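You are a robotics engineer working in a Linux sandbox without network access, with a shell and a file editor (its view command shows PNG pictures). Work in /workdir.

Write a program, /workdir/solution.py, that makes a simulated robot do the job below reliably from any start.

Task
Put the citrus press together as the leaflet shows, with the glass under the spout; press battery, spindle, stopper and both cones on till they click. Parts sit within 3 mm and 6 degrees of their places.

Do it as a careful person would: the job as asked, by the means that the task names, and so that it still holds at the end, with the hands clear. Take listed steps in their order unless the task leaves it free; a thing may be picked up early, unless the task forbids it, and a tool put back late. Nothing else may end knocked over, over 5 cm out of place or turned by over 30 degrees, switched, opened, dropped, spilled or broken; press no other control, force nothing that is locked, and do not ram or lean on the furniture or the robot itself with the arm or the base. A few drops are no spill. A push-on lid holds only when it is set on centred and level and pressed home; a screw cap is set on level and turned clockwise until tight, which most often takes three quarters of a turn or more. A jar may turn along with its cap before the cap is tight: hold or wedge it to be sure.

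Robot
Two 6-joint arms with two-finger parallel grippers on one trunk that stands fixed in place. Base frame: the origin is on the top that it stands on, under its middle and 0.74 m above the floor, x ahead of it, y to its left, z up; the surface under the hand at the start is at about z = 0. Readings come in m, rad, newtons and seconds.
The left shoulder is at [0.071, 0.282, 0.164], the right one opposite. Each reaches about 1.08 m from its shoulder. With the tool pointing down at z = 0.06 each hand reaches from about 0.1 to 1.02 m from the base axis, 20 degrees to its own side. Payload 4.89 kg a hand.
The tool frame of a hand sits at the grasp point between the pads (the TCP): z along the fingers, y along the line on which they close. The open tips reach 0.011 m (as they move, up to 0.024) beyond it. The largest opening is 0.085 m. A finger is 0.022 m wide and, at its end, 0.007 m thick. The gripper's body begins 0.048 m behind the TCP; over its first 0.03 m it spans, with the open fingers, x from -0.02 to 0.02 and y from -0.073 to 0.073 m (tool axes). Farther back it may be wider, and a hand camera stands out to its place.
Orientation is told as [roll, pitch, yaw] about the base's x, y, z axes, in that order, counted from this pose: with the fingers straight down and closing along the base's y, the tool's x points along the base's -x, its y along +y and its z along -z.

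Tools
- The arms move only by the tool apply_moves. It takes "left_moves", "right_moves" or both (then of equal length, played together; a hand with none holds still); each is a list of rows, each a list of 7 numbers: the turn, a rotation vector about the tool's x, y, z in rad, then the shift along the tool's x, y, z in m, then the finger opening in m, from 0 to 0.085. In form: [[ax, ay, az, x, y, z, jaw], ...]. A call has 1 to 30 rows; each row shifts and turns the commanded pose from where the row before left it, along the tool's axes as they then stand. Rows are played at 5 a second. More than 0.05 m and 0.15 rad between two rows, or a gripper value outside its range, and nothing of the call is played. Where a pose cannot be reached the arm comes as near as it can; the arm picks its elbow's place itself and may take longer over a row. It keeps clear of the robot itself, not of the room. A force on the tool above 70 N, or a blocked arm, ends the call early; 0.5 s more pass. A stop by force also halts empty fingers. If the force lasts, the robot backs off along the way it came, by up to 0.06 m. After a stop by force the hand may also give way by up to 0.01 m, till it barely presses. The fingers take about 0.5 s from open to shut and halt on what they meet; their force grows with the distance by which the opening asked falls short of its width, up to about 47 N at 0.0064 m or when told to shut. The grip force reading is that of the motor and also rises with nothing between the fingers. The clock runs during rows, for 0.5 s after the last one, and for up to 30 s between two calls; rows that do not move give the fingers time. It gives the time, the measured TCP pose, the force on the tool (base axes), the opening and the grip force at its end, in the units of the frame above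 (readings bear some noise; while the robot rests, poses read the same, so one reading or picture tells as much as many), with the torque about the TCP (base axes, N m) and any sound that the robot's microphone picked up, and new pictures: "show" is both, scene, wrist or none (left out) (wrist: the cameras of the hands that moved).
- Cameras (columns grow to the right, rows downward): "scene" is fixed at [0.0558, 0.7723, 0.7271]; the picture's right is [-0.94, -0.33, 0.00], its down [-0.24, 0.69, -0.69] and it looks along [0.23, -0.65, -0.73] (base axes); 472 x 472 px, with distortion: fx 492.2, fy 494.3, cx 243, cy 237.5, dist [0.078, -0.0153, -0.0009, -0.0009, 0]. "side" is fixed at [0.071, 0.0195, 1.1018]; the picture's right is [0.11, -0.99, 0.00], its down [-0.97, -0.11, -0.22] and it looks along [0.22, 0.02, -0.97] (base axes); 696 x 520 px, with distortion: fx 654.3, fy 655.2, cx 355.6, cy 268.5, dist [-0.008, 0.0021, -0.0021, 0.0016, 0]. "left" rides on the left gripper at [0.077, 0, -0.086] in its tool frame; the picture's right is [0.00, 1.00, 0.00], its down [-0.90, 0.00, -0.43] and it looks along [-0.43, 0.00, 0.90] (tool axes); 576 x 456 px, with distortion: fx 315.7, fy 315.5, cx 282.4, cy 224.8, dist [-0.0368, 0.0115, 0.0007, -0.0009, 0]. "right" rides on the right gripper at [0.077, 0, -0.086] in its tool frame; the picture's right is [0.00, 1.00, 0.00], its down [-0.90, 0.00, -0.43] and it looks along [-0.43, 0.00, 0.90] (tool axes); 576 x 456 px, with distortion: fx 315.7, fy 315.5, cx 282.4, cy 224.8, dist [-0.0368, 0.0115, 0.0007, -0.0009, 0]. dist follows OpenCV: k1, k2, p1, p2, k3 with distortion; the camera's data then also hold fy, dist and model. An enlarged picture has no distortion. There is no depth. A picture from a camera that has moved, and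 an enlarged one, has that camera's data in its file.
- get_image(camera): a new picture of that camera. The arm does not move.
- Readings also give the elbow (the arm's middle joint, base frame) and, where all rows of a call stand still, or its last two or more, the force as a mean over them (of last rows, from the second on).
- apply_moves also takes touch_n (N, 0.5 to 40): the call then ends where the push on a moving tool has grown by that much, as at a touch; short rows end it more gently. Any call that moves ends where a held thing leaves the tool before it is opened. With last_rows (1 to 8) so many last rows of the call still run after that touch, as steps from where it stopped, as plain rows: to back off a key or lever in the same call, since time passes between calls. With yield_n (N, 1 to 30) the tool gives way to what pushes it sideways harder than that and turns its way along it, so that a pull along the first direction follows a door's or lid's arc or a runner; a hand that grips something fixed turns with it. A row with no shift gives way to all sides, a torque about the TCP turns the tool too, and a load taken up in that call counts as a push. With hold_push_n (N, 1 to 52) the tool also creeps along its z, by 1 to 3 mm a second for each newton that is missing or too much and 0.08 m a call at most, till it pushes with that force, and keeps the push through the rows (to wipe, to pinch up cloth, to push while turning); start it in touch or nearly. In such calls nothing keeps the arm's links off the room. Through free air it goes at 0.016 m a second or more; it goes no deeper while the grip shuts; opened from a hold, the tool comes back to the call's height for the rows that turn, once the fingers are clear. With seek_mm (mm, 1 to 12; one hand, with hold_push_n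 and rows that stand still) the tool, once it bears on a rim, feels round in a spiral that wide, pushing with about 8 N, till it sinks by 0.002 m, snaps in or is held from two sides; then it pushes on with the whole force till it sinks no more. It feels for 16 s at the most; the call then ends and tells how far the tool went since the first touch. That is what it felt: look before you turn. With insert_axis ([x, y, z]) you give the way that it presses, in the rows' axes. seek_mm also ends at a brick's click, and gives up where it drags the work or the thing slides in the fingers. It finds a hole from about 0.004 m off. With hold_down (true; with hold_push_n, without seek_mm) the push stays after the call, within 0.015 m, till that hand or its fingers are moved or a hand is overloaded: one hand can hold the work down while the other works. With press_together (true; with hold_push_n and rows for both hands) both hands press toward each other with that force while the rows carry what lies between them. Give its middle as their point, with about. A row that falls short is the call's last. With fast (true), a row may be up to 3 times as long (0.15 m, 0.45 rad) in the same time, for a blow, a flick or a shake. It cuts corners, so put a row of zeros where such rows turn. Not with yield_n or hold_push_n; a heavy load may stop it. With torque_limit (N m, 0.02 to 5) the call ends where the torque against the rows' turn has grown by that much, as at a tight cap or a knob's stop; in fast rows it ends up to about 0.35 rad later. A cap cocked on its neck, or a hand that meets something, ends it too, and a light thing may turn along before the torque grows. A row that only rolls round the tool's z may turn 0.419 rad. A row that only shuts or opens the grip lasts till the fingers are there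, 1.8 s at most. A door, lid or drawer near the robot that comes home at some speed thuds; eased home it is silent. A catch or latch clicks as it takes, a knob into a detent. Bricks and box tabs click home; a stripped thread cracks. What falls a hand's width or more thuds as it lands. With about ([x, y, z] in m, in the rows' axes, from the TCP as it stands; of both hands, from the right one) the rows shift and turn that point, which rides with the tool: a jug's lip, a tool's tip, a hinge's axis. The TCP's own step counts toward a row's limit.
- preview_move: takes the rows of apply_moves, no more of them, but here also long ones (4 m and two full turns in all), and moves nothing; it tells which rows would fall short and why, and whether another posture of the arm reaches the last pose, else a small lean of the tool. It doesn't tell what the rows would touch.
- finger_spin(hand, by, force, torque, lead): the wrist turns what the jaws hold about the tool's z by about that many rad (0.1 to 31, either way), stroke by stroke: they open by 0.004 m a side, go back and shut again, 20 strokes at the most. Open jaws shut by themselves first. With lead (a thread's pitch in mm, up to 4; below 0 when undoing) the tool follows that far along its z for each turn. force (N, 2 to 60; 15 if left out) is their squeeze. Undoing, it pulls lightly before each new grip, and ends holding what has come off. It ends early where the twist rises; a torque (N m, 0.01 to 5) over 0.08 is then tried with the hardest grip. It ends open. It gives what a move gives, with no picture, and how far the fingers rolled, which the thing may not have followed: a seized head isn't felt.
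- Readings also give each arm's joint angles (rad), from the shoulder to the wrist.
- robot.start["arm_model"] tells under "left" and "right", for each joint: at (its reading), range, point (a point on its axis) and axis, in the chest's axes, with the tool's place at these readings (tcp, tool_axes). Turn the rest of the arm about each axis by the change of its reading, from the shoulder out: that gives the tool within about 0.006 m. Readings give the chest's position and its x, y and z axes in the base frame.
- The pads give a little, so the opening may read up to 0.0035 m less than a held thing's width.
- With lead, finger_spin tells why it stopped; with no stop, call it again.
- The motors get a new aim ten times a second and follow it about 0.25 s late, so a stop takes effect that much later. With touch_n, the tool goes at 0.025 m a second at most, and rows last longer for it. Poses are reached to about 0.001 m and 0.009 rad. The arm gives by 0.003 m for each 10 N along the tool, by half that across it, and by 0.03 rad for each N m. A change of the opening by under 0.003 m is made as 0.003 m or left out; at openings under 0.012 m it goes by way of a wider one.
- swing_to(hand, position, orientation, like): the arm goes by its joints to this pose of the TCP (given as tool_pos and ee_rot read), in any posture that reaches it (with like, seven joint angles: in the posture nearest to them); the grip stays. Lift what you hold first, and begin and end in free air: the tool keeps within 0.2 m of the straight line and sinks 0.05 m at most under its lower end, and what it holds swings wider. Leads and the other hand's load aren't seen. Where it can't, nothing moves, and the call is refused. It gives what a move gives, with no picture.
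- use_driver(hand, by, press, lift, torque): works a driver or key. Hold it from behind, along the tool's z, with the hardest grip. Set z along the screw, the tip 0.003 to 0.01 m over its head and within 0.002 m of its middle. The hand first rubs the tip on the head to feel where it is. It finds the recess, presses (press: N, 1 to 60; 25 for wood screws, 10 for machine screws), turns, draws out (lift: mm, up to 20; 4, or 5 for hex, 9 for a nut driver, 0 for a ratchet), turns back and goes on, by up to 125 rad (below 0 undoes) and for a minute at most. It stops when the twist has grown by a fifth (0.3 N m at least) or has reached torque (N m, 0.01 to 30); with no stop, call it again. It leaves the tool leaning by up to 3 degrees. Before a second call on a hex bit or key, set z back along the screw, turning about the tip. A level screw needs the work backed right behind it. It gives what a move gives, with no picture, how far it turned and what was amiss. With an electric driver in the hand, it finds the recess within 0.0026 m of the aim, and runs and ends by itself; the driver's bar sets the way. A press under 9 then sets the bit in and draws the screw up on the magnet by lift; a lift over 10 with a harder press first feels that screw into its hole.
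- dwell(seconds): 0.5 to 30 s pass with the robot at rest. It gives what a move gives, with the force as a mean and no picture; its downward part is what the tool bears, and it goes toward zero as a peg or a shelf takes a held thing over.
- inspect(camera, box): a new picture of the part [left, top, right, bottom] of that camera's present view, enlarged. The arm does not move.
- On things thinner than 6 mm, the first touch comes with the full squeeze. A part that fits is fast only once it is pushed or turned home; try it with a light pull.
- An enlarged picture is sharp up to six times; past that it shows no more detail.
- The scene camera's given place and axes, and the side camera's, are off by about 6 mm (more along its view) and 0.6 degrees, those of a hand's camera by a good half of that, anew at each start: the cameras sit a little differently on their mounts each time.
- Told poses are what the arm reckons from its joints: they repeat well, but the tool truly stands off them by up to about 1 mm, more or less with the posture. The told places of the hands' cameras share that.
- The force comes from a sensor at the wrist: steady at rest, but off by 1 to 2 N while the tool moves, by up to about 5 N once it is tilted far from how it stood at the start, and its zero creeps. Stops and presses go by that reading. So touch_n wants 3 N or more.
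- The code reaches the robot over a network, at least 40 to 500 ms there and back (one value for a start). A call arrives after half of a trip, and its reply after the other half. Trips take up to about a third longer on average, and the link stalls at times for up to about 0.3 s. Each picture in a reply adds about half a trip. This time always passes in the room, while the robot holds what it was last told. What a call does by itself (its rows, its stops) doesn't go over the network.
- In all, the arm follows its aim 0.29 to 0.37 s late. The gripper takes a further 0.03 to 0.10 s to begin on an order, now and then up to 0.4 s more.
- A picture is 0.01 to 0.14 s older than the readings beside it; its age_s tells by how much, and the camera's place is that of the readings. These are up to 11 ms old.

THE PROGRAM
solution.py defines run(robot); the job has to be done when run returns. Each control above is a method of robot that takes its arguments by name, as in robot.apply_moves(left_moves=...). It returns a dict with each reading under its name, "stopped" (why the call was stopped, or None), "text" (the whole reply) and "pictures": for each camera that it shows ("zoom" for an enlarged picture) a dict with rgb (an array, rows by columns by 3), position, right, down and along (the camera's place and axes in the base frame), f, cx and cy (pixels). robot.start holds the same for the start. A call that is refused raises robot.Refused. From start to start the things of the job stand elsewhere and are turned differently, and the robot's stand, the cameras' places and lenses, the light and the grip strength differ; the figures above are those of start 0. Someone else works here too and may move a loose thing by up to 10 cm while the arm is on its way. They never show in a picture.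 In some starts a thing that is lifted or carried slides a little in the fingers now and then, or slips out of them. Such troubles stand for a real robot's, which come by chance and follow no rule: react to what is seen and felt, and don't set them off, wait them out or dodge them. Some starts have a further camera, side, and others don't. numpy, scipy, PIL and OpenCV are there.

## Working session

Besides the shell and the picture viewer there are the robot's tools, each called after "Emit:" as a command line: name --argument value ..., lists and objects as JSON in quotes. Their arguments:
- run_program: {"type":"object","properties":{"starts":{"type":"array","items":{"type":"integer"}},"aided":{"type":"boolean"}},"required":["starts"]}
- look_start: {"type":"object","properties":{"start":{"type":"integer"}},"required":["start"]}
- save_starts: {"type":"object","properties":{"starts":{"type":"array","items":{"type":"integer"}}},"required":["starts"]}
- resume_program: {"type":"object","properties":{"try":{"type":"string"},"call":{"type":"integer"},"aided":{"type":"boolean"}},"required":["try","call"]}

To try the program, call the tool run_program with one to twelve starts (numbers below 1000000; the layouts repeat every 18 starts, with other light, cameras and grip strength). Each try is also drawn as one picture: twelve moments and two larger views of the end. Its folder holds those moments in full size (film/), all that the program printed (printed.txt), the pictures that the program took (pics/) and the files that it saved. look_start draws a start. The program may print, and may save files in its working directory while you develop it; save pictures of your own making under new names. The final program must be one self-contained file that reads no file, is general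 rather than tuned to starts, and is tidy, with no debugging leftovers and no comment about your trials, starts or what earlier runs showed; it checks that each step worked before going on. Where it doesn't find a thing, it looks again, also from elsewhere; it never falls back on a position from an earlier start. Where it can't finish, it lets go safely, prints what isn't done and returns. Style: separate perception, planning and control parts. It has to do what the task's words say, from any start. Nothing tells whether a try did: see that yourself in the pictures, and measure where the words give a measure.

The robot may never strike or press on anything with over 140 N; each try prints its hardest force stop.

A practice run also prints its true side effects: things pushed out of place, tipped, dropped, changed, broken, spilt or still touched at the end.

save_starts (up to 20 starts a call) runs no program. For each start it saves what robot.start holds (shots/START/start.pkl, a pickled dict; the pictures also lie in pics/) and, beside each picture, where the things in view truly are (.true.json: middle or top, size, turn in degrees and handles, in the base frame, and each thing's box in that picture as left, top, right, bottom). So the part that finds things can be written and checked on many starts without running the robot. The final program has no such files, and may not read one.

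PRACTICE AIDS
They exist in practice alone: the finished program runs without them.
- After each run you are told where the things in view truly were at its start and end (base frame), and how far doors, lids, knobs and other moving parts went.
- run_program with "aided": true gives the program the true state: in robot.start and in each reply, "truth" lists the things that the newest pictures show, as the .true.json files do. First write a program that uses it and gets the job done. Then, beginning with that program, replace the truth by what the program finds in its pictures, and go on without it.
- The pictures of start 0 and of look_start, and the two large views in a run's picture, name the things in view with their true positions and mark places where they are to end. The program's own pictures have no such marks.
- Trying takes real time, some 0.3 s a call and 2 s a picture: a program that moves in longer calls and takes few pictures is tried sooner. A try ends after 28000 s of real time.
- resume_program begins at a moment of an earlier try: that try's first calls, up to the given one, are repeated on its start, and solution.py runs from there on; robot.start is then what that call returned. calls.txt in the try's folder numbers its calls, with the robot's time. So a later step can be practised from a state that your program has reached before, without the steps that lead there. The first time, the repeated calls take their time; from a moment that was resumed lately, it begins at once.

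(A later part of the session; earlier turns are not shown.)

```bash
cd /workdir/dev && cat s3_perception.py
```

```text
# ======================================================================================
# Perception: pictures of the hand cameras, and shapes fitted to their edges
# ======================================================================================

def ramp(values, start, end):
    return np.clip((values - start) / (end - start), 0, 1)


# How much a pixel is of a colour, from its log brightness and its log red and log blue over green.
TINTS = {
    "red": lambda light, r, b: ramp(r + b, 0.15, 0.55),
    "yellow": lambda light, r, b: ramp(b, -0.5, -0.75) * ramp(r + 0.31 * b, 0.06, -0.06),
    "orange": lambda light, r, b: ramp(b, -0.5, -0.7) * ramp(r + 0.31 * b, -0.06, 0.06),
    "blue": lambda light, r, b: ramp(b - r, 0.36, 0.56),
    "dark": lambda light, r, b: ramp(light - np.median(light), 0.3, -0.3) * ramp(b - r, 0.56, 0.36),
    "plain": lambda light, r, b: ramp(b - r, -0.34, -0.16),
}
VIVID = ("red", "yellow", "orange", "blue")


def sample(image, pixels):
    """The image's values at an array of pixel places."""
    flat = np.float32(pixels).reshape(-1, pixels.shape[-2], 2)
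    values = cv2.remap(image, flat, None, cv2.INTER_LINEAR, borderMode=cv2.BORDER_REPLICATE)
    return values.reshape(*pixels.shape[:-1], *image.shape[2:])


def edge_energy(tensor, normals):
    """From a structure tensor: the squared contrast across an edge with this normal, and along it."""
    nx, ny = normals[..., 0], normals[..., 1]
    across = tensor[..., 0] * nx * nx + 2 * tensor[..., 1] * nx * ny + tensor[..., 2] * ny * ny
    return across, tensor[..., 0] + tensor[..., 2] - across


class Mount:
    """How a hand's camera truly sits on the tool."""

    def __init__(self):
        self.pose = CAMERA_MOUNT
        self.anchored = False

    def anchor(self, view):
        """Shift the camera so that it sees the open fingers' pads where they are."""
        axes = view.pose[:3, :3]
        starts = [Fit(shifted(view.tool, along * MM * axes[:, 2]), 0) for along in (0, -7, 7)]
        found = best_fit(PAD_EDGES, starts, [view], freedom((3, 3, 4), (0.3, 0.3, 0.3), axes))
        log("pads", found.score, change(frame(), inv(view.tool) @ found.pose))  # DEV
        if found.score > 0.65:
            self.pose, self.anchored = inv(found.pose) @ view.pose, True

    def align(self, views):
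        """Turn the camera about the pads so that the rays to matching features meet."""
        finder, matcher = cv2.SIFT_create(2500, contrastThreshold=0.012), cv2.BFMatcher()
        features = []
        for view in views:
            points, codes = finder.detectAndCompute(cv2.cvtColor(view.rgb, cv2.COLOR_RGB2GRAY), view.open_area)
            if len(points) > 10:
                pixels = np.array([point.pt for point in points]) - 0.25
                features.append((view, np.c_[(pixels - view.centre) / view.focal, np.ones(len(pixels))], codes))

        def meet(mount, a, b, rays_a, rays_b):
            a, b = a.tool @ mount, b.tool @ mount
            rays_a, rays_b = rays_a @ a[:3, :3].T, rays_b @ b[:3, :3].T
            sides = np.stack([rays_a, -rays_b, unit(np.cross(rays_a, rays_b))], 2)
            lengths = np.linalg.inv(sides) @ (b[:3, 3] - a[:3, 3])
            return lengths[:, 2] / MM, a[:3, 3] + rays_a * lengths[:, :1]

        pairs = []
        for k, (a, rays_a, codes_a) in enumerate(features):
            for b, rays_b, codes_b in features[:k]:
                found = [m for m, n in matcher.knnMatch(codes_a, codes_b, 2) if m.distance < 0.75 * n.distance]
                if len(found) >= 6 and gap(a.tool, b.tool)[0] > 0.03:
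                    first, second = rays_a[[m.queryIdx for m in found]], rays_b[[m.trainIdx for m in found]]
                    misses, places = meet(self.pose, a, b, first, second)
                    keep = np.flatnonzero((np.abs(misses) < 12) & (np.abs(places[:, 2] - 0.05) < 0.08))[:80]
                    pairs.append((a, b, first[keep], second[keep]))
        if sum(len(pair[2]) for pair in pairs) < 30:
            return

        def mount(v):
            return shifted(turned(self.pose, v[3:] * 0.006, PAD_EDGES.middle), v[:3] * 3 * MM * (not self.anchored))

        def misfit(v, scale):
            misses = np.concatenate([meet(mount(v), *pair)[0] for pair in pairs])
            return np.r_[np.sign(misses) * np.sqrt(np.log1p((misses / scale) ** 2)), 2 * v]

        state = np.zeros(6)
        for scale in (3.0, 1.0):
            state = least_squares(misfit, state, args=(scale,)).x
        log("align", np.median(np.abs(misfit(state, 1.0))), change(CAMERA_MOUNT, mount(state)))  # DEV
        self.pose = mount(state)


@dataclass
class Outline:
    """Where a shape's edges should lie in a picture."""
    places: np.ndarray
    pixels: np.ndarray
    normals: np.ndarray         # outward, in the picture
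    outward: np.ndarray         # the same directions in space
    grain: np.ndarray           # the size of a pixel there
    owners: np.ndarray


class View:
    """An undistorted picture of a hand's camera. masked: what rides with the tool and hides the view."""

    BINS = 8

    def __init__(self, picture, mount, tool, masked):
        self.rgb, self.mount = np.ascontiguousarray(picture["rgb"]), mount
        self.focal, self.centre = picture["f"], np.array([picture["cx"], picture["cy"]])
        self.size = np.array(self.rgb.shape[1::-1])
        self.tool, self.masked = tool, masked
        self.tint_maps = {}

    @property
    def pose(self):
        return self.tool @ self.mount.pose

    def project(self, points):
        local = apply(inv(self.pose), points)
        depth = np.maximum(local[..., 2:], 0.01)
        return local[..., :2] / depth * self.focal + self.centre, depth[..., 0]

    def index(self, pixels):
        """Where pixels lie in a flattened picture; those outside go to its border."""
        columns, rows = (np.clip(pixels[..., k] + 0.5, 0, self.size[k] - 1).astype(np.int32) for k in (0, 1))
        return rows * int(self.size[0]) + columns

    def shows(self, pixels):
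        """Which pixels are in the picture and not on the fingers."""
        return self.open_area.ravel()[self.index(pixels)] > 0

    def covered_by(self, things):
        """The pixels that these shapes, taken solid by solid as convex, may cover."""
        mask = np.zeros(self.rgb.shape[:2], np.uint8)
        for shape, pose in things:
            for solid in shape.solids:
                pixels = np.clip(self.project(apply(pose, solid.corners()))[0], -1e4, 1e4)
                cv2.fillConvexPoly(mask, cv2.convexHull(pixels.astype(np.int32)), 255)
        return mask

    @cached_property
    def open_area(self):
        return np.pad(255 - self.covered_by(self.masked)[4:-4, 4:-4], 4)

    def unexplained(self, known):
        """The open part of the picture that none of the known things covers."""
        return (self.open_area > 0) & (cv2.dilate(self.covered_by(known), None, iterations=2) == 0)

    @cached_property
    def tensor(self):
        tone = cv2.GaussianBlur(np.log(np.float32(self.rgb) + 25), (0, 0), 0.7)
        light = tone.mean(2, keepdims=True)
        tone = np.concatenate([light, 1.2 * (tone - light)], 2)
        dx, dy = (cv2.Scharr(tone, -1, *order, scale=1 / 32) for order in ((1, 0), (0, 1)))
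        tensor = np.stack([(dx * dx).sum(2), (dx * dy).sum(2), (dy * dy).sum(2)], 2)
        return tensor / (4 * np.median(tensor[..., 0] + tensor[..., 2]) + 2e-5)

    @cached_property
    def responses(self):
        """For each direction of the normal, how plainly an edge runs within a few pixels."""
        tensor, layers = cv2.GaussianBlur(self.tensor, (0, 0), 1.0), []
        for angle in np.arange(self.BINS) * np.pi / self.BINS:
            across, along = edge_energy(tensor, np.float32([math.cos(angle), math.sin(angle)]))
            layer = np.maximum(across - 2 * along, 0) / (across + along + 1)
            layers.append(cv2.GaussianBlur(cv2.dilate(layer, np.ones((3, 3))), (0, 0), 1.0))
        return np.uint8(255 * np.array(layers))

    @cached_property
    def colours(self):
        tone = np.log(cv2.GaussianBlur(np.float32(self.rgb), (0, 0), 1.0) + 6)
        return tone.mean(2), tone[..., 0] - tone[..., 1], tone[..., 2] - tone[..., 1]

    @cached_property
    def gleam(self):
        """How much each pixel lies on a narrow streak that is whiter than what lies beside it."""
        size = int(np.clip(0.016 * self.focal * -self.pose[2, 2] / self.pose[2, 3], 7, 61))
        blue = np.log(cv2.GaussianBlur(np.float32(self.rgb[..., 2]), (0, 0), size / 16) + 6)
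        disc = cv2.getStructuringElement(cv2.MORPH_ELLIPSE, (size, size))
        return cv2.dilate(ramp(cv2.morphologyEx(blue, cv2.MORPH_TOPHAT, disc), 0.1, 0.35), np.ones((size // 4,) * 2))

    def tint(self, name):
        if name not in self.tint_maps:
            self.tint_maps[name] = np.float32(TINTS[name](*self.colours))
        return self.tint_maps[name]

    def outline(self, shape, pose, spacing, hiders=()):
        eye = self.pose[:3, 3]
        places, tangents, normals, owners = shape.outline(apply(inv(pose), eye), spacing)
        places, tangents, normals = apply(pose, places), tangents @ pose[:3, :3].T, normals @ pose[:3, :3].T
        pixels, depth = self.project(places)
        keep = self.shows(pixels)
        for other, at in hiders:
            rays, centre = unit(eye - places), apply(at, other.middle) - places
            near = np.flatnonzero(keep & (np.linalg.norm(np.cross(rays, centre), axis=1) < other.radius))
            if len(near):
                lifted = places[near] + 1.0 * MM * rays[near] + 0.3 * MM * normals[near]
                keep[near] = ~other.hides(apply(inv(at), lifted), apply(inv(at), eye))
        outward = unit(np.cross(tangents, places - eye))
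        outward *= np.where((outward * normals).sum(1) < 0, -1, 1)[:, None]
        across = unit(self.project(places + 0.1 * MM * outward)[0] - pixels)
        return Outline(*(a[keep] for a in (places, pixels, across, outward, depth / self.focal, owners)))

    def colour_match(self, shape, outline, pixels, offset):
        """How well the colours on both sides of edges at pixels (..., outline points, 2) suit the shape."""
        match = np.ones(pixels.shape[:-1], np.float32)
        steps = outline.normals * np.maximum(offset / outline.grain, 2.5)[:, None]
        for owner, name in enumerate(shape.tints):
            own = outline.owners == owner
            if own.any():
                inner, outer = (sample(self.tint(name), pixels[..., own, :] + s * steps[own]) for s in (-1, 1))
                match[..., own] = 0.1 + 0.9 * np.maximum(inner - 0.6 * outer, 0)
        return match

    def edges_near(self, shape, outline, reach, most=6):
        """The strongest edges across each outline point: their offsets outward, and their strengths."""
        steps = np.arange(-1 - math.ceil(reach / outline.grain.min() / 0.7), 0)
        steps = 0.7 * np.r_[steps, 0, -steps[::-1]]
        pixels = outline.pixels + steps[:, None, None] * outline.normals
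        sideways = 1.5 * outline.normals[:, ::-1] * [1, -1]
        tensor = sum(sample(self.tensor, pixels + s * sideways) for s in (-1, 0, 1)) / 3
        across, along = edge_energy(tensor, outline.normals)
        before, here, after = np.sqrt(np.maximum([across[:-2], across[1:-1], across[2:]], 0))
        strength = (np.maximum(across - 2 * along, 0) / (across + along + 1))[1:-1]
        strength *= (here >= before) & (here > after) & self.shows(pixels[1:-1])
        if not shape.flutes:            # fluted flanks take on the colour of what is round them
            strength *= self.colour_match(shape, outline, pixels[1:-1], MM)
        offsets = steps[1:-1, None] + 0.35 * (before - after) / np.minimum(before - 2 * here + after, -1e-6)
        best = np.argsort(-strength, axis=0)[:most]
        return (np.take_along_axis(offsets, best, 0) * outline.grain).T, np.take_along_axis(strength, best, 0).T


@dataclass
class Fit:
    pose: np.ndarray
    score: float                # the share of the outline that lies on edges
    count: int = 0              # how many outline points were in view


def freedom(shift, turn, axes=np.eye(3)):
    """How far a pose may be off (one sigma) along and about these axes, as columns of twists."""
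    twists = np.zeros((6, 6))
    twists[:3, :3], twists[3:, 3:] = axes * np.array(shift) * MM, axes * np.radians(turn)
    return twists[:, np.abs(twists).sum(0) > 0]


def fit(shape, start, views, twists, hiders=()):
    """The pose near start at which the shape's outline lies best on the edges of the views."""
    middle = apply(start, shape.middle)
    spacing = np.clip(shape.radius / 14, 1 * MM, 8 * MM)
    sway = (np.linalg.norm(twists[:3], axis=0) + shape.radius * np.linalg.norm(twists[3:], axis=0)).max()
    free = twists.shape[1]
    state = np.zeros(free + 2 * len(views))     # the pose, then a slight shift of each picture
    random = np.random.default_rng(0)
    score, count = 0.0, 0

    def posed():
        twist = twists @ state[:free]
        return shifted(turned(start, twist[3:], middle), twist[:3])

    for reach, scatter in ((min(2 * sway, 16 * MM), 0.9), (min(sway, 5 * MM), 0.25), (1.5 * MM, 0)):
        pose, reach, blocks = posed(), max(reach, 1.5 * MM), []
        for k, view in enumerate(views):
            outline = view.outline(shape, pose, spacing, hiders)
            if len(outline.places) > 5:
                slopes = np.zeros((len(outline.places), len(state)))
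                levers = np.cross(outline.places - apply(pose, shape.middle), outline.outward)
                slopes[:, :free] = np.c_[outline.outward, levers] @ twists
                here = slopes @ state
                slopes[:, free + 2 * k:free + 2 * k + 2] = outline.normals * 0.2 * MM * (len(views) > 1)
                offsets, strengths = view.edges_near(shape, outline, reach + 2 * outline.grain.max())
                blocks.append((slopes, offsets + here[:, None], strengths, outline.grain))
        if not blocks:
            return Fit(start, 0.0)
        slopes, offsets, strengths, grain = (np.float32(np.concatenate(a)) for a in zip(*blocks))
        states = np.tile(state, (24 if scatter else 1, 1))
        states[1:, :free] += scatter * random.normal(size=(len(states) - 1, free))
        for tolerance in np.geomspace(max(reach / 6, 0.5 * MM), 0.3 * MM, 8):
            sigma = np.hypot(math.hypot(tolerance, shape.flutes), 0.7 * grain)
            misses = offsets - np.float32(states @ slopes.T)[..., None]
            votes = strengths * np.exp(-0.5 * (misses / sigma[:, None]) ** 2)
            total = votes.sum(2)
            weights = 0.3 * total / (total + 0.15) / sigma ** 2
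            pull = weights * (votes * misses).sum(2) / (total + 1e-9)
            normal = (slopes.T * weights[:, None]) @ slopes + np.eye(len(state))
            states += np.linalg.solve(normal, (pull @ slopes - states)[..., None])[..., 0]
        support = votes.max(2).sum(1)
        best = np.argmax(support - 0.5 * (states ** 2).sum(1))
        state, score, count = states[best], support[best] / len(slopes), len(slopes)
    return Fit(posed(), float(score), count)


def refit(shape, start, views, tight, loose, hiders=()):
    """Fit a shape that has most likely stayed near start, but may have moved."""
    near, far = (fit(shape, start, views, twists, hiders) for twists in (tight, loose))
    return fit(shape, far.pose, views, tight, hiders) if far.score > 1.2 * near.score + 0.02 else near


def sweep(shape, poses, views, reach, step=3 * MM, masks=None):
    """Slide each pose over the table by up to reach. Returns the best of each, the best first.

    masks: for each view, the pixels that count.
    """
    ticks = np.arange(-reach, reach + step / 2, step)
    shifts = np.stack([*np.meshgrid(ticks, ticks), np.zeros((len(ticks),) * 2)], 2).reshape(-1, 3)
    spacing, found = np.clip(shape.radius / 7, 2 * MM, 20 * MM), []
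    for pose in poses:
        total, count, most = np.zeros(len(shifts)), np.zeros(len(shifts)), 1
        for view, mask in zip(views, masks or [view.open_area > 0 for view in views]):
            pixel, depth = view.project(apply(pose, shape.middle))
            if (np.abs(pixel - view.size / 2) > view.size / 2 + 0.5 * shape.radius / depth * view.focal).any():
                continue
            outline = view.outline(shape, pose, spacing)
            if len(outline.places) < 6:
                continue
            local = (np.float32(apply(inv(view.pose), outline.places)).T[:, None]
                     + np.float32(shifts @ view.pose[:3, :3]).T[..., None])
            pixels = np.moveaxis(local[:2] * (view.focal / local[2]) + np.float32(view.centre)[:, None, None], 0, 2)
            index = view.index(pixels)
            bins = np.round(np.arctan2(*outline.normals.T[::-1]) / np.pi * View.BINS).astype(int) % View.BINS
            counts = mask.ravel()[index]
            values = view.responses.ravel()[index + bins * mask.size] * counts
            if shape.tints:
                values = values * view.colour_match(shape, outline, pixels, 2.5 * MM)
            total, count, most = total + values.sum(1) / 255, count + counts.sum(1), max(most, len(bins))
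        scores = total / (count + most + 10)
        found.append(Fit(shifted(pose, shifts[scores.argmax()]), scores.max()))
    return sorted(found, key=lambda f: -f.score)


def distinct(fits, shape, apart, most):
    """The best fits that lie apart from each other."""
    kept = []
    for one in sorted(fits, key=lambda f: -f.score):
        middle = apply(one.pose, shape.middle)
        if len(kept) < most and all(np.linalg.norm(middle - apply(k.pose, shape.middle)) > apart for k in kept):
            kept.append(one)
    return kept


def grid(area, step):
    """Places on the table that cover area = (x from, x to, y from, y to)."""
    xs, ys = (np.arange(a + step / 2, b + step / 2, step) for a, b in (area[:2], area[2:]))
    return np.stack([*np.meshgrid(xs, ys, indexing="ij"), np.zeros((len(xs), len(ys)))], 2)


def peaks(views, layers, area, height, size, most):
    """The places at a height where the views agree that their layers are high over a patch of this size."""
    step = 3 * MM
    places = grid(area, step) + height * Z
    total, count = np.zeros(places.shape[:2]), np.zeros(places.shape[:2])
    for view, layer in zip(views, layers):
        pixels = view.project(places)[0]
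        shown = view.shows(pixels)
        total += np.sqrt(cv2.GaussianBlur(sample(layer, pixels) * shown, (0, 0), size / 3 / step)) * shown
        count += shown
    level = cv2.GaussianBlur(total / (count + 0.7), (0, 0), 1.5)
    tops = (level == cv2.dilate(level, np.ones((11, 11)))) & (level > max(0.4 * level.max(), 0.03))
    return list(places[tops][np.argsort(-level[tops])][:most])


def resting(shape, axes, place, floor):
    """The pose with these axes that is centred over place and has its lowest point on the floor."""
    origin = place - axes[:, 2] * shape.middle[2]
    return frame([*origin[:2], floor - (shape.points @ axes[2]).min()], axes)


def rest_axes(part, tilts, step):
    """The ways a part can lie on a level top with its axis at these tilts, every step degrees round."""
    found = []
    for tilt in tilts:
        upright = tilt in (0, 180)
        span = 360 if not upright else 360 // part.symmetry if part.symmetry else 1
        found += [Rotation.from_euler("yz", [tilt, yaw], degrees=True).as_matrix() for yaw in range(0, span, step)]
    return found


TABLE = (0.07, 0.58, -0.66, 0.62)       # where things may stand: x from, x to, y from, y to
LEVEL = freedom((3, 3, 2), (0, 0, 5))
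ASKEW = freedom((3, 3, 3), (9, 9, 7))
SURE = 0.27                             # the least score at which a fit is believed
CERTAIN = 0.6                           # a score that no other way of lying is likely to beat


def around(place, reach):
    return (max(place[0] - reach, TABLE[0]), min(place[0] + reach, TABLE[1]), place[1] - reach, place[1] + reach)


def scan(shape, views, area, floor, yaws=(0,), most=4, tile=0.088, masks=None):
    """The likeliest poses of an upright shape anywhere in the area."""
    poses = [resting(shape, rot(math.radians(yaw) * Z), place, floor)
             for place in grid(area, tile).reshape(-1, 3) for yaw in yaws]
    return distinct(sweep(shape, poses, views, tile / 2, 4 * MM, masks), shape, shape.radius / 2, most)


def best_fit(shape, starts, views, twists, hiders=()):
    fits = [fit(shape, start.pose, views, twists, hiders) for start in starts]
    return max(fits, key=lambda f: f.score, default=Fit(frame(), 0.0))


def find_base(views, area=TABLE):
    body = Shape(*BASE.solids[1:4])
    poses = [rough.pose @ frame(axes=rot(yaw * Z))
             for rough in scan(body, views, area, body.low[2], most=2) for yaw in np.radians(range(0, 360, 10))]
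    return best_fit(BASE, sweep(BASE, poses, views, 3 * MM)[:3], views, LEVEL)


def find_boards(views, known):
    starts = scan(BOARD, views, (0.22, 0.44, -0.52, 0.5), 0, yaws=(-9, -3, 3, 9), tile=0.11)
    fits = distinct([fit(BOARD, s.pose, views, LEVEL, known) for s in starts], BOARD, 0.25, 2)
    return [f.pose for f in fits if f.score > SURE]


def in_the_open(shape, pose, views, masks):
    """The share of a shape that lies in the masks of the views, in the view where that is greatest."""
    points = apply(pose, shape.points)
    return max(mask.flat[view.index(view.project(points)[0])].mean() for view, mask in zip(views, masks))


def find_sockets(views, known, boards):
    masks = [view.unexplained(known) for view in views]
    starts = [start for board in boards
              for start in scan(SOCKET, views, around(board[:3, 3], 0.13), BOARD_TOP, most=6, masks=masks)]
    fits = [fit(SOCKET, start.pose, views, LEVEL) for start in starts]
    fits = [f for f in fits if f.score > SURE and in_the_open(SOCKET, f.pose, views, masks) > 0.8]
    return [f.pose for f in distinct(fits, SOCKET, 0.03, 2)]


def find_leaflet(views, known):
    poses = [frame(place, rot(math.radians(yaw) * Z)) @ LEAFLET_UPRIGHT
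             for place in grid((0.41, 0.62, -0.3, 0.3), 0.1).reshape(-1, 3) for yaw in (-8, -4, 0, 4, 8)]
    found = best_fit(LEAFLET, sweep(LEAFLET, poses, views, 0.05, 4 * MM)[:4], views, LEVEL, known)
    return found.pose if found.score > SURE else None


def find_right_end(views):
    """How far to the right the table's wood is seen to go."""
    places = grid((0.2, 0.56, -0.9, -0.5), 0.01)
    wood, seen = np.zeros((2, places.shape[1]))
    for view in views:
        pixels = view.project(places)[0]
        seen += view.shows(pixels).sum(0)
        wood += (view.shows(pixels) & (sample(view.tint("plain"), pixels) < 0.5)).sum(0)
    return places[0, (seen >= 8) & (wood > 0.85 * seen), 1].min(initial=-0.5)


def settle(part, start, views, hiders=()):
    """Fit a loose part closely; it is taken to lie level unless a tilt fits clearly better."""
    askew = fit(part.shape, start, views, ASKEW, hiders)
    up = askew.pose[2, :3]
    options = [axes[2] for axes in rest_axes(part, part.rests + part.stopovers + (180,), 360)]
    if part.symmetry == 2:
        options += [option * [-1, -1, 1] for option in options]
    elif not part.symmetry:
        options = [[*(unit(up[:2]) * math.hypot(*option[:2])), option[2]] for option in options]
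    nearest = max(options, key=lambda option: up @ option)
    levelled = turned(askew.pose, turn_between(askew.pose[:3, :3] @ nearest, Z), apply(askew.pose, part.shape.middle))
    level = fit(part.shape, levelled, views, LEVEL, hiders)
    return askew if askew.score > 1.08 * level.score else level


def gleams(points, views, masks):
    """Whether most of these points gleam, as far as they lie in the masks of the views."""
    indices = [view.index(view.project(points)[0]) for view in views]
    values = np.concatenate([view.gleam.flat[k][mask.flat[k]] for view, mask, k in zip(views, masks, indices)])
    return values.sum() > 0.6 * len(values)


def find_part(part, views, known, area=TABLE, floor=6 * MM, enough=1.25 * SURE):
    """The best guess at a loose part that lies on a floor in the area.

    known: the other things there. enough: the score at which no more is tried.
    """
    shape, masks = part.shape, None
    if shape.tints:
        layers = [view.tint(shape.tints[0]) * (view.covered_by([k for k in known if k[0] is LEAFLET]) == 0)
                  for view in views]
    else:
        masks = [view.unexplained(known if floor < BOARD_TOP else []) for view in views]
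        layers = [np.float32(view.gleam if part.shiny else (view.responses.max(0) / 255) ** 3) * mask
                  for view, mask in zip(views, masks)]
    places = peaks(views, layers, area, floor + min(part.height / 2, 12 * MM), 0.02, 3 if shape.tints else 8)
    if not shape.tints and part.rests[0] == 0:
        places = [f.pose[:3, 3] for f in scan(shape, views, area, floor, masks=masks)] + places

    def plausible(pose):
        return (abs(apply(pose, shape.points)[:, 2].min() - floor) < 11 * MM
                and (masks is None or in_the_open(shape, pose, views, masks) > 0.6)
                and (not part.shiny or gleams(apply(pose, along_line(0 * Z, part.height * Z, 3 * MM)), views, masks)))

    best = Fit(frame(), 0.0)
    for tilts, step, tried in ((part.rests, 15, places[:4 if part.rests[0] == 0 else None]),
                               (part.upsets + (15, 22), 30, places)):
        starts = []
        for place in tried:
            for tilt in tilts:
                poses = [resting(shape, axes, place, floor) for axes in rest_axes(part, [tilt], step)]
                starts += sweep(shape, poses, views, 15 * MM if step == 15 else 33 * MM, masks=masks)[:2]
        starts = sorted((f for f in starts if plausible(f.pose)), key=lambda f: -f.score)
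        for start in starts[:5]:
            if start.score > 0.6 * starts[0].score:
                found = settle(part, start.pose, views, known)
                found.score += 0.1 * part.shiny
                if found.score > best.score and plausible(found.pose):
                    best = found
        if best.score > enough:
            break
    return best


def misplacement(part, pose):
    """How far a part at a pose in the base's frame is off its seat: sideways, upward, and by what angle."""
    if part.turns_over and pose[2, 2] < 0:
        pose = pose @ frame(part.height * Z, DOWN)
    offset = apply(pose, part.height / 2 * Z) - part.height / 2 * Z - np.array(part.seat) * MM
    span = 2 * np.pi / max(part.symmetry, 1)
    twist = abs((heading(pose[:3, 0]) + span / 2) % span - span / 2) if part.symmetry else 0.0
    return math.hypot(*offset[:2]), offset[2], math.degrees(math.hypot(angle_between(pose[:3, 2], Z), twist))
```

```bash
cd /workdir/dev && cat s4_planning.py
```

```text
# ======================================================================================
# Planning: what is where, free paths, grasps
# ======================================================================================

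PARKED = np.array([0.0, -0.25, 1.15, 0.9, np.pi / 2, 0.0])
STAND = Shape(box((-115, 70), (-55, 55), (0, 130)), box((-75, 5), (-18, 18), (130, 300)),
              box((-120, -35), (-18, 18), (300, 480)), box((-175, -75), (-18, 18), (480, 720)),
              box((-270, -50), (-100, 100), (720, 950)))


class World:
    """What is known of the table: the press, the loose parts and whatever else is in the way."""

    def __init__(self):
        self.current = False            # whether all this may still be trusted
        self.base = None
        self.loose = {}                 # name: pose in the robot's frame
        self.fitted = {}                # name: pose in the base's frame
        self.boards, self.sockets = [], []
        self.leaflet = None
        self.shunned = []               # hands and tool poses at which something went wrong
        self.caution = 0.0              # more room for the arms to keep from themselves, after they have balked
        self.right_end, self.left_end, self.far_end = -0.58, 0.68, 0.68

    def press(self):
        """The base and what has been put on it, as shapes with their poses."""
        if self.base is None:
            return []
        return [(BASE, self.base)] + [(PART[n].shape, self.base @ p) for n, p in self.fitted.items()]

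    def fixtures(self):
        things = [(STAND, frame())] + [(BOARD, p) for p in self.boards] + [(SOCKET, p) for p in self.sockets]
        if self.leaflet is None:
            return things + [(Shape(box((440, 750), (-600, 600), (0, 270))), frame())]
        return things + [(LEAFLET, self.leaflet)]

    def grounded(self, part, pose):
        """A measured pose, moved up or down a little so that the part touches what it lies on."""
        points = apply(pose, part.shape.points)
        heights = points[:, 2].copy()
        for board in self.boards:
            heights -= BOARD_TOP * (polygon_distance(apply(inv(board), points)[:, :2], BOARD.solids[0].plan) < -MM)
        return shifted(pose, -np.clip(heights.min(), -3 * MM, 3 * MM) * Z) if heights.min() < 6 * MM else pose

    def obstacles(self, without=None):
        """All that is in the way, but for one shape."""
        things = self.fixtures() + [(PART[name].shape, pose) for name, pose in self.loose.items()]
        things += self.press() or [(Shape(box((100, 500), (-600, 600), (0, 120))), frame())]
        return [(shape, pose) for shape, pose in things if shape is not without]

    def hiders(self, without=None):
        """What has been found and may hide things, but for one shape."""
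        things = [(PART[name].shape, pose) for name, pose in self.loose.items()] + self.press()
        things += [(SOCKET, pose) for pose in self.sockets] + [(LEAFLET, self.leaflet)]
        return [(shape, pose) for shape, pose in things if shape is not without and pose is not None]


def clearances(points, room, obstacles, most=0.03):
    """For each point, how much more than its room it has to the table and the obstacles, up to most."""
    slack = np.minimum(points[:, 2] - room, most)
    low, high = points.min(0) - room.max() - most, points.max(0) + room.max() + most
    for shape, pose in obstacles:
        middle = apply(pose, shape.middle)
        if np.linalg.norm(middle - np.clip(middle, low, high)) < shape.radius:
            local = apply(inv(pose), points)
            near = np.flatnonzero(np.maximum(shape.low - local, local - shape.high).max(1) < room + most)
            if len(near):
                slack[near] = np.minimum(slack[near], shape.distance(local[near]) - room[near])
    return slack


@dataclass
class Transfer:
    """A way for one hand to take a part and bring it to its seat, or to a rest on the table."""
    cost: float
    hand: str
    grip: Grip
    opening: float
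    pick: np.ndarray                    # tool poses
    place: np.ndarray
    rest: np.ndarray = None             # the part's pose there, unless it goes to its seat


@dataclass
class Load:
    """A part in a hand."""
    part: Part
    in_tool: np.ndarray
    transfer: Transfer
    planned: np.ndarray                 # how it lay in the tool for that transfer; None once that is void

    @property
    def as_planned(self):
        if self.planned is None:
            return False
        middle = self.part.shape.middle
        shift = np.linalg.norm(apply(self.in_tool, middle) - apply(self.planned, middle))
        return shift < 3 * MM and angle_between(self.in_tool[:3, 2], self.planned[:3, 2]) < math.radians(6)


class Planner:
    def __init__(self, world, start):
        self.world = world
        self.chains = {hand: Chain(hand, start) for hand in HANDS}
        self.random = np.random.default_rng(0)

    def hand_slack(self, tools, opening, obstacles, load=None, most=0.03):
        """For each tool pose, the spare room of the gripper and its load; below zero they touch."""
        spheres = hand_spheres(opening)
        centres, room = spheres[:, :3], spheres[:, 3] + spheres[:, 4]
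        if load is not None:
            centres = np.r_[centres, apply(load.in_tool, load.part.shape.points)]
            room = np.r_[room, np.zeros(len(load.part.shape.points))]
        tools = np.reshape(tools, (-1, 4, 4))
        points = centres @ tools[:, :3, :3].transpose(0, 2, 1) + tools[:, None, :3, 3]
        slack = clearances(points.reshape(-1, 3), np.tile(room, len(tools)), obstacles, most)
        return slack.reshape(len(tools), -1).min(1)

    def body(self, hand, qs):
        """Coarse spheres round an arm and its gripper: centres, radii, links (4 is the gripper)."""
        centres, radii, links, tools = self.chains[hand].link_spheres(qs)
        gripper = np.array([(0, 0, -0.11, 0.05), (0.08, 0, -0.095, 0.03), (0, 0.04, -0.06, 0.04),
                            (0, -0.04, -0.06, 0.04), (0, 0.03, -0.005, 0.03), (0, -0.03, -0.005, 0.03)])
        carried = gripper[:, :3] @ tools[:, :3, :3].transpose(0, 2, 1) + tools[:, None, :3, 3]
        return np.concatenate([centres, carried], 1), np.r_[radii, gripper[:, 3]], np.r_[links, [4] * len(gripper)]

    def arm_slack(self, hand, qs, obstacles, other=PARKED):
        """For each posture, the spare room of the links: to things, walls, themselves and the other arm."""
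        qs = np.atleast_2d(qs)
        valid = ~np.isnan(qs[:, 0])
        result = np.full(len(qs), -1.0)
        if not valid.any():
            return result
        centres, radii, links = self.body(hand, qs[valid])
        count = len(centres)

        def apart(a, ra, b, rb):
            distances = np.linalg.norm(a[:, :, None] - b[:, None], axis=3) - ra[:, None] - rb
            return distances.reshape(count, -1).min(1)

        outer = (links > 0) & (links < 4)
        things = clearances(centres[:, outer].reshape(-1, 3), np.tile(radii[outer] + 0.008, count), obstacles)
        walls = np.minimum.reduce([centres[..., 1] - self.world.right_end, self.world.left_end - centres[..., 1],
                                   self.world.far_end - centres[..., 0]]) - radii
        theirs, their_radii, _ = self.body(other_hand(hand), other)
        own = np.minimum.reduce([
            apart(centres, radii, theirs, their_radii) - 0.05,
            apart(centres[:, links >= 2], radii[links >= 2], centres[:, links == 0], radii[links == 0]) - 0.026,
            apart(centres[:, links == 4], radii[links == 4], centres[:, links == 1], radii[links == 1]) - 0.026])
        result[valid] = np.minimum.reduce([things.reshape(count, -1).min(1), walls.min(1), own - self.world.caution])
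        return result

    def route(self, hand, start, goal, opening, load=None, other=PARKED):
        """Postures to pass on a free way from start to goal, or None."""
        chain = self.chains[hand]
        obstacles = self.world.obstacles()

        def slack(qs):
            return np.minimum(self.hand_slack(chain.forward(qs), opening, obstacles, load) - 0.015,
                              self.arm_slack(hand, qs, obstacles, other))

        ends = chain.forward([start, goal])[:, :3, 3]
        tight = np.minimum(slack(np.array([start, goal])), 0) - 0.001

        def free(a, b):
            qs = np.linspace(a, b, 2 + int(np.abs(b - a) @ [30, 30, 22, 14, 10, 5]))
            away = np.linalg.norm(chain.forward(qs)[:, None, :3, 3] - ends, axis=2)
            allowed = np.minimum(tight * np.clip(1.5 - away / 0.12, 0, 1), 0).min(1)
            return bool((slack(qs) >= allowed).all())

        if free(start, goal):
            return [goal]
        lifted = [chain.inverse(shifted(pose, rise * Z))[0]
                  for rise in (0.06, 0.12, 0.2) for pose in chain.forward([start, goal])]
        middle = chain.forward((start + goal) / 2)[0]
        lifted += [chain.inverse(shifted(middle, rise * Z))[0] for rise in (0.08, 0.16)]
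        strays = start + (goal - start) * self.random.random((60, 1)) + self.random.normal(0, 0.35, (60, 6))
        vias = [q for q in lifted + [PARKED] + list(np.clip(strays, chain.low, chain.high))
                if not np.isnan(q[0]) and slack(q[None])[0] >= 0]
        vias.sort(key=lambda q: np.linalg.norm(q - start) + np.linalg.norm(q - goal))
        reached, leading = [], []
        for via in vias:
            from_start, to_goal = free(start, via), free(via, goal)
            if from_start and to_goal:
                return [via, goal]
            for first, second in ([(via, q) for q in leading[:3]] if from_start else
                                  [(q, via) for q in reached[:3]] if to_goal else []):
                if free(first, second):
                    return [first, second, goal]
            reached += [via] * from_start
            leading += [via] * to_goal
        return None

    def posture_slack(self, hand, tools, obstacles, other=PARKED):
        """Joint angles for tool poses, and the spare room of the links in each."""
        qs = self.chains[hand].inverse(tools)
        return qs, self.arm_slack(hand, qs, obstacles, other)

    def viewpoints(self, hand, now, shape, pose, count, distance, opening, hiders):
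        """Free tool poses, near each other, from which the camera sees a shape from different sides."""
        middle = apply(pose, shape.middle)
        tools = np.array([looking_at(middle, *np.radians([azimuth, elevation]), distance)
                          for azimuth in range(0, 360, 20) for elevation in (42, 55, 70, 85)])
        obstacles = self.world.obstacles()
        qs, slack = self.posture_slack(hand, tools, obstacles)
        free = np.flatnonzero((slack > 0.005) & (self.hand_slack(tools, opening, obstacles) > 0.018))
        eyes = (tools @ CAMERA_MOUNT)[:, :3, 3]
        points = apply(pose, shape.points[::7])
        hidden = np.zeros(len(tools))
        for other, at in hiders:
            if np.linalg.norm(apply(at, other.middle) - middle) < other.radius + 0.12:
                local = apply(inv(at), points)
                hidden[free] += [other.hides(local, apply(inv(at), eyes[k])).mean() for k in free]
        rays, chosen = unit(eyes - middle), []
        while len(chosen) < count and len(free):
            alike = np.max([rays[free] @ rays[k] for k in chosen] + [np.full(len(free), 0.6)], 0)
            costs = effort(now, qs[free]) + 8 * hidden[free] + 12 * alike + 2 * np.abs(rays[free, 2] - 0.8)
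            chosen.append(free[costs.argmin()])
            now, free = qs[chosen[-1]], free[free != chosen[-1]]
        return list(tools[chosen])


def effort(a, b):
    """How much of a move lies between postures."""
    return np.abs(b - a) @ [1.0, 1.0, 0.8, 0.5, 0.5, 0.3]


def other_hand(hand):
    return HANDS[1 - HANDS.index(hand)]


def looking_at(target, azimuth, elevation, distance):
    """The tool pose whose camera sees the target clear of the fingers, from this side and height."""
    along = -(math.cos(elevation) * (math.cos(azimuth) * X + math.sin(azimuth) * Y) + math.sin(elevation) * Z)
    right = math.sin(azimuth) * X - math.cos(azimuth) * Y
    axes = np.stack([right, np.cross(along, right), along], 1) @ rot([-0.22, 0, 0])
    return frame(target - distance * along, axes) @ inv(CAMERA_MOUNT)


APPROACH = 0.045                        # the straight run of the fingers to a part and away from it
RISE = 0.022                            # how far a part is first lifted straight up
LIFT = 0.06


@dataclass(frozen=True, eq=False)
class Grasps:
    """Grasps of a part from one direction that differ in how far the fingers reach."""
    grip: Grip
    tools: np.ndarray                   # the tool's poses in the part's frame
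    costs: np.ndarray

    @property
    def lean(self):
        """0 for fingers straight down the part's axis, 1 for fingers across it."""
        return 1 + self.tools[0, 2, 2]


@cache
def grasps_of(part):
    """The grasps of a part, up to its symmetry."""
    found = []
    for grip in part.grips:
        centre, half = (grip.low + grip.high) / 2, (grip.high - grip.low) / 2
        line = np.outer(np.linspace(-half, half, 40), Z)
        spheres = hand_spheres((grip.width + 4.5) * MM)
        for azimuth, side, pitch in product(grip.azimuths or (0,), (1, -1) if grip.wall else (0,), grip.pitches):
            y = rot(math.radians(azimuth) * Z) @ X
            z = rot(math.radians(pitch) * y) @ -Z
            x = np.cross(y, z)
            across, aside = abs(x[2]), 13 * x[2] * grip.by_corner
            deepest, options = half * abs(z[2]) + 8 * across - 2.3 * grip.by_corner, []
            for depth in np.arange(deepest, -8, -1.0 - half / 20):
                covered = (line @ z < depth - 2.5 * across ** 4) & (np.abs(line @ x - aside) < 11)
                contact, bite = 2 * half * covered.mean(), depth + half * abs(z[2])
                tips = (centre * Z + side * grip.wall * y + depth * z + aside * x) * MM
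                tool = frame(tips - tip_reach(grip.width * MM) * z, np.stack([x, y, z], 1))
                room = part.shape.distance(apply(tool, spheres[:, :3])) - spheres[:, 3] - spheres[:, 4]
                if contact > min(0.9 * half, 7) and room.min() > 0:
                    firmness = min(contact / min(2 * half, 16), bite / 6, 1)
                    options.append((tool, grip.cost + 4 * (1 - firmness) + 0.02 * (deepest - depth)))
            if options:
                found.append(Grasps(grip, *map(np.array, zip(*options))))
    return sorted(found, key=lambda grasps: grasps.costs.min() + 3 * grasps.lean)


def alike_poses(part, pose, step=15):
    """The poses in which a part looks as it does in this one."""
    if part.turns_over and pose[2, 2] < 0:
        pose = pose @ frame(part.height * Z, DOWN)
    if not part.symmetry:
        pose = pose @ frame(axes=rot(heading(pose[2, :3]) * Z))
    return pose @ np.array([frame(axes=rot(math.radians(angle) * Z))
                            for angle in range(0, 360, 360 // part.symmetry if part.symmetry else step)])


def drop_offset(part, tool, seat):
    """From its seat to where a part is let go, for a tool pose that holds it in that seat."""
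    aside, up = part.drop or (0, 0)
    closing = tool[:3, 1]
    return (aside * np.sign((tool - seat)[:3, 3] @ closing) * closing + up * Z) * MM


def way_in(part, base):
    """Offsets from its seat at which a part stops on its way in: high above, hovering, just clear."""
    outward = base[:3, :3] @ unit([*part.seat[:2], 0])
    clear = (part.entry + 2) * MM
    high = max(clear + 0.045, 0.165 - part.seat[2] * MM if not outward.any() else 0.07)
    return high * Z + 0.025 * outward, (clear + 0.008) * Z + 0.004 * outward, clear * Z


def backed(tools, distance):
    return tools @ frame(-distance * Z)


def raised(tools, offset):
    return frame(offset) @ tools


def lifted(tools):
    """Where a hand has come clear with what it took at these poses."""
    return raised(backed(tools, APPROACH), RISE * Z)


class GraspPlanner:
    """Chooses the hand, the grasp and, where one grasp won't do, a rest for changing it."""

    def __init__(self, planner, part):
        self.planner, self.world, self.part = planner, planner.world, part
        self.obstacles = self.world.obstacles(without=part.shape)
        self.seatings = {}

    def rate(self, hand, tools, stops, leeway=0.0):
        """The cost of working at tool poses (depths, turns); infinite where something is in the way.

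        stops: the poses passed, each as a shift, a distance back along the fingers and an opening.
        leeway: how much of the usual margins may be given up.
        """
        costs = np.where(tools[..., 2, 2] < -0.3, 1.5 * (1 + tools[..., 2, 2]) + 6 * tools[..., 2, 1] ** 2, np.inf)
        for _, tool in (entry for entry in self.world.shunned if entry[0] == hand):
            costs += 1.5 * ((np.linalg.norm((tools - tool)[..., :3, 3], axis=2) < 0.03)
                            & ((tools * tool)[..., :3, :3].sum((2, 3)) > 2.8))
        for shift, back, _ in stops[:1] + stops[-2:]:
            live = np.flatnonzero(np.isfinite(costs[0]))
            if len(live):
                passed = raised(backed(tools[len(tools) // 2, live], back), shift)
                qs, slack = self.planner.posture_slack(hand, passed, self.obstacles)
                strain = 0.3 * ramp(slack, 0.025, 0) + 0.04 * effort(PARKED, qs)
                costs[:, live] += np.where(slack < -3 * leeway, np.inf, strain)
        room = np.full(costs.shape, 2 * MM)
        for shift, back, opening in stops:
            live = np.isfinite(costs) & (room >= -leeway)
            if live.any():
                passed = raised(backed(tools[live], back), shift)
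                slack = self.planner.hand_slack(passed, opening, self.obstacles, most=2 * MM)
                room[live] = np.minimum(room[live], slack)
        return np.where(room < -leeway, np.inf, costs + 1.5 * ramp(room, 2 * MM, 0) - 3 * np.minimum(room, 0) / MM)

    def picks(self, hand, pose, grasps, leeway=0.0):
        """For each of the grasps: the cost of taking the part with it, the tool's pose, the opening."""
        tools, width = alike_poses(self.part, pose) @ grasps.tools[:, None], grasps.grip.width * MM
        best, rows = np.full(tools.shape[:2], np.inf), np.arange(len(tools))
        openings = np.zeros(tools.shape[:2])
        for play, extra in zip(grasps.grip.plays, (0, 0.7, 2)):
            opening = min(width + play * MM, JAW_MAX)
            if best.min() > extra + 1.5:
                costs = extra + self.rate(hand, tools, [
                    (0 * Z, 0, width), (0 * Z, 0, opening), (0 * Z, 0.015, opening), (RISE * Z, 0, width),
                    (0 * Z, APPROACH, opening), (RISE * Z, APPROACH, width)], leeway)
                openings[costs < best], best = opening, np.minimum(best, costs)
        turns = best.argmin(1)
        return grasps.costs + best[rows, turns], tools[rows, turns], openings[rows, turns]

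    def places(self, hand, poses, grasps, offsets, leeway=0.0):
        """For each of the grasps: the cost of leaving the part in one of the poses, and the tool's pose."""
        tools, width, release = poses @ grasps.tools[:, None], grasps.grip.width * MM, grasps.grip.release
        costs = self.rate(hand, tools, [(0 * Z, 0, release), (-0.7 * MM * Z, 0, width), (0 * Z, 0.02, release),
                                        *[(offset, 0, width) for offset in offsets[::-1]], (0 * Z, APPROACH, release)],
                          leeway)
        return costs.min(1), tools[np.arange(len(tools)), costs.argmin(1)]

    def seating(self, hand, grasps):
        if (hand, grasps) not in self.seatings:
            seats = alike_poses(self.part, seat_pose(self.part, self.world.base))
            seats = seats @ frame(drop_offset(self.part, grasps.tools[0], frame()))
            costs, tools = self.places(hand, seats, grasps, way_in(self.part, self.world.base),
                                       2.5 * MM * bool(self.part.drop))
            self.seatings[hand, grasps] = costs + (4 if self.part.clicks else 2) * grasps.lean, tools
        return self.seatings[hand, grasps]

    def to_seat(self, pose, hands=HANDS, limit=np.inf, leeway=0.0):
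        """The best transfer straight to the part's seat that costs less than limit, or None."""
        best = None
        for grasps, hand in product(grasps_of(self.part), hands):
            if grasps.costs.min() + 2 * grasps.lean < limit and grasps.lean < 0.7:
                place_costs, places = self.seating(hand, grasps)
                if (grasps.costs + place_costs).min() < limit:
                    costs, picks, openings = self.picks(hand, pose, grasps, leeway)
                    k = (costs + place_costs).argmin()
                    if costs[k] + place_costs[k] < limit:
                        limit = costs[k] + place_costs[k]
                        best = Transfer(limit, hand, grasps.grip, openings[k], picks[k], places[k])
        return best

    def free_spots(self, near, count=3):
        """Level places with room all round, on a board or on the table."""
        places = grid((0.24, 0.46, -0.48, 0.48), 0.02).reshape(-1, 3)
        room, radius = np.full(len(places), 0.11), self.part.shape.radius
        for shape, pose in self.obstacles:
            if shape is BOARD:
                edge = polygon_distance(apply(inv(pose), places)[:, :2], shape.solids[0].plan)
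                places[edge < 0, 2] = BOARD_TOP
                room[np.abs(edge) < radius + 0.008] = 0
            else:
                outline = cv2.convexHull(np.float32(apply(pose, shape.points)[:, :2]))[:, 0]
                room = np.minimum(room, polygon_distance(places[:, :2], outline))
        merit = room - 0.08 * np.linalg.norm(places - near, axis=1) - 0.15 * np.abs(places[:, 0] - 0.34)
        spots = []
        for k in np.argsort(-merit):
            apart = all(np.linalg.norm(places[k] - spot) > 0.07 for spot in spots)
            if len(spots) < count and room[k] > radius + 0.012 and apart:
                spots.append(places[k])
        return spots

    def to_rest(self, takes, rest, limit):
        """The best transfer to a rest that costs less than limit, given the ways to take the part."""
        best = None
        for hand, grasps, costs, picks, openings in takes:
            if costs.min() < limit:
                place_costs, places = self.places(hand, alike_poses(self.part, rest), grasps, [LIFT * Z])
                k = (costs + place_costs).argmin()
                if costs[k] + place_costs[k] < limit:
                    limit = costs[k] + place_costs[k]
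                    best = Transfer(limit, hand, grasps.grip, openings[k], picks[k], places[k],
                                    places[k] @ inv(grasps.tools[k]))
        return best

    def takes(self, pose, hands, leeway=0.0):
        """The ways to take the part, the cheapest first."""
        takes = [(hand, grasps, *self.picks(hand, pose, grasps, leeway))
                 for grasps in grasps_of(self.part) for hand in hands]
        return sorted((take for take in takes if np.isfinite(take[2].min())), key=lambda take: take[2].min())

    def by_a_rest(self, takes, near, further):
        """The best transfer to a rest from which the part can go on, by further rests at most, or None."""
        best, limit = None, np.inf
        for spot in self.free_spots(near) if takes else ():
            for axes in rest_axes(self.part, self.part.stopovers, 45):
                rest = resting(self.part.shape, axes, spot, spot[2])
                onward = self.to_seat(rest, limit=limit - takes[0][2].min())
                leave = self.to_rest(takes, rest, limit - onward.cost if onward else np.inf) if onward or further else None
                if leave and not onward and not best:
                    onward = self.by_a_rest(self.takes(rest, HANDS), spot, further - 1)
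                if leave and onward:
                    best, limit = leave, leave.cost + onward.cost
                    best.cost = limit
            if best:
                return best
        return None

    def plan(self, pose, hands=HANDS):
        """The next transfer for the part as it lies now, or None."""
        level = self.world.grounded(self.part, pose)
        for leeway in (0.0, 2 * MM):
            transfer = self.to_seat(level, hands, leeway=leeway)
            if transfer is None:
                takes = self.takes(level, hands, leeway)
                transfer = self.by_a_rest(takes, level[:3, 3], 0) or self.by_a_rest(takes, level[:3, 3], 1)
            if transfer:
                transfer.pick = shifted(transfer.pick, pose[:3, 3] - level[:3, 3])
                return transfer
        return None

    def onward(self, load, seat_allowed):
        """A new transfer for a part as it lies in the hand, or None."""
        old, in_tool = load.transfer, load.in_tool
        if self.part.turns_over and in_tool[2, 2] > 0:
            in_tool = in_tool @ frame(self.part.height * Z, DOWN)
        grasps = Grasps(old.grip, inv(in_tool)[None], np.zeros(1))
        if seat_allowed:
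            costs, places = self.seating(old.hand, grasps)
            if np.isfinite(costs[0]):
                return Transfer(costs[0], old.hand, old.grip, old.opening, old.pick, places[0])
        takes = [(old.hand, grasps, grasps.costs, [old.pick], [old.opening])]
        return self.by_a_rest(takes, old.pick[:3, 3], 0) or self.by_a_rest(takes, old.pick[:3, 3], 1)

    def best_of(self, tools, stops, costs):
        """The hand and the tool pose, out of these with their own costs, that are best to work at, or None."""
        costs = np.array([self.rate(hand, np.array([tools]), stops)[0] for hand in HANDS]) + costs
        hand, k = np.unravel_index(costs.argmin(), costs.shape)
        return (HANDS[hand], tools[k]) if np.isfinite(costs.min()) else None

    def pressing(self, top):
        """A hand and a tool pose that have the shut fingertips just over a point, or None."""
        tools, costs = [], []
        for lean, yaw in product((0, 15, -15, 30, -30), range(0, 360, 15)):
            axes = rot(math.radians(yaw) * Z) @ DOWN @ rot(math.radians(lean) * Y)
            tip = np.array([-7 * MM * np.sign(axes[2, 0]) * bool(lean), 3.5 * MM, tip_reach(0)])
            tools.append(frame(top + 5 * MM * Z - axes @ tip, axes))
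            costs.append(20 * (1 + axes[2, 2]))
        return self.best_of(tools, [(0 * Z, 0, 0.0), (APPROACH * Z, 0, 0.0)], costs)

    def centring(self, seat, side, wide, narrow):
        """A hand and a tool pose whose fingers, closing from wide to narrow, push a part from this side to its seat."""
        tools, costs = [], []
        for veer, flip in product((0, 15, -15, 30, -30), (0, 180)):
            axes = rot((heading(side) + math.radians(veer + flip + 90)) * Z) @ DOWN
            tools.append(frame(seat[:3, 3] - 0.7 * MM * unit(side) + (tip_reach(narrow) + 2 * MM) * Z, axes))
            costs.append(abs(veer) / 15)
        return self.best_of(tools, [(0 * Z, 0, narrow), (0 * Z, 0, wide), (LIFT * Z, 0, wide)], costs)
```

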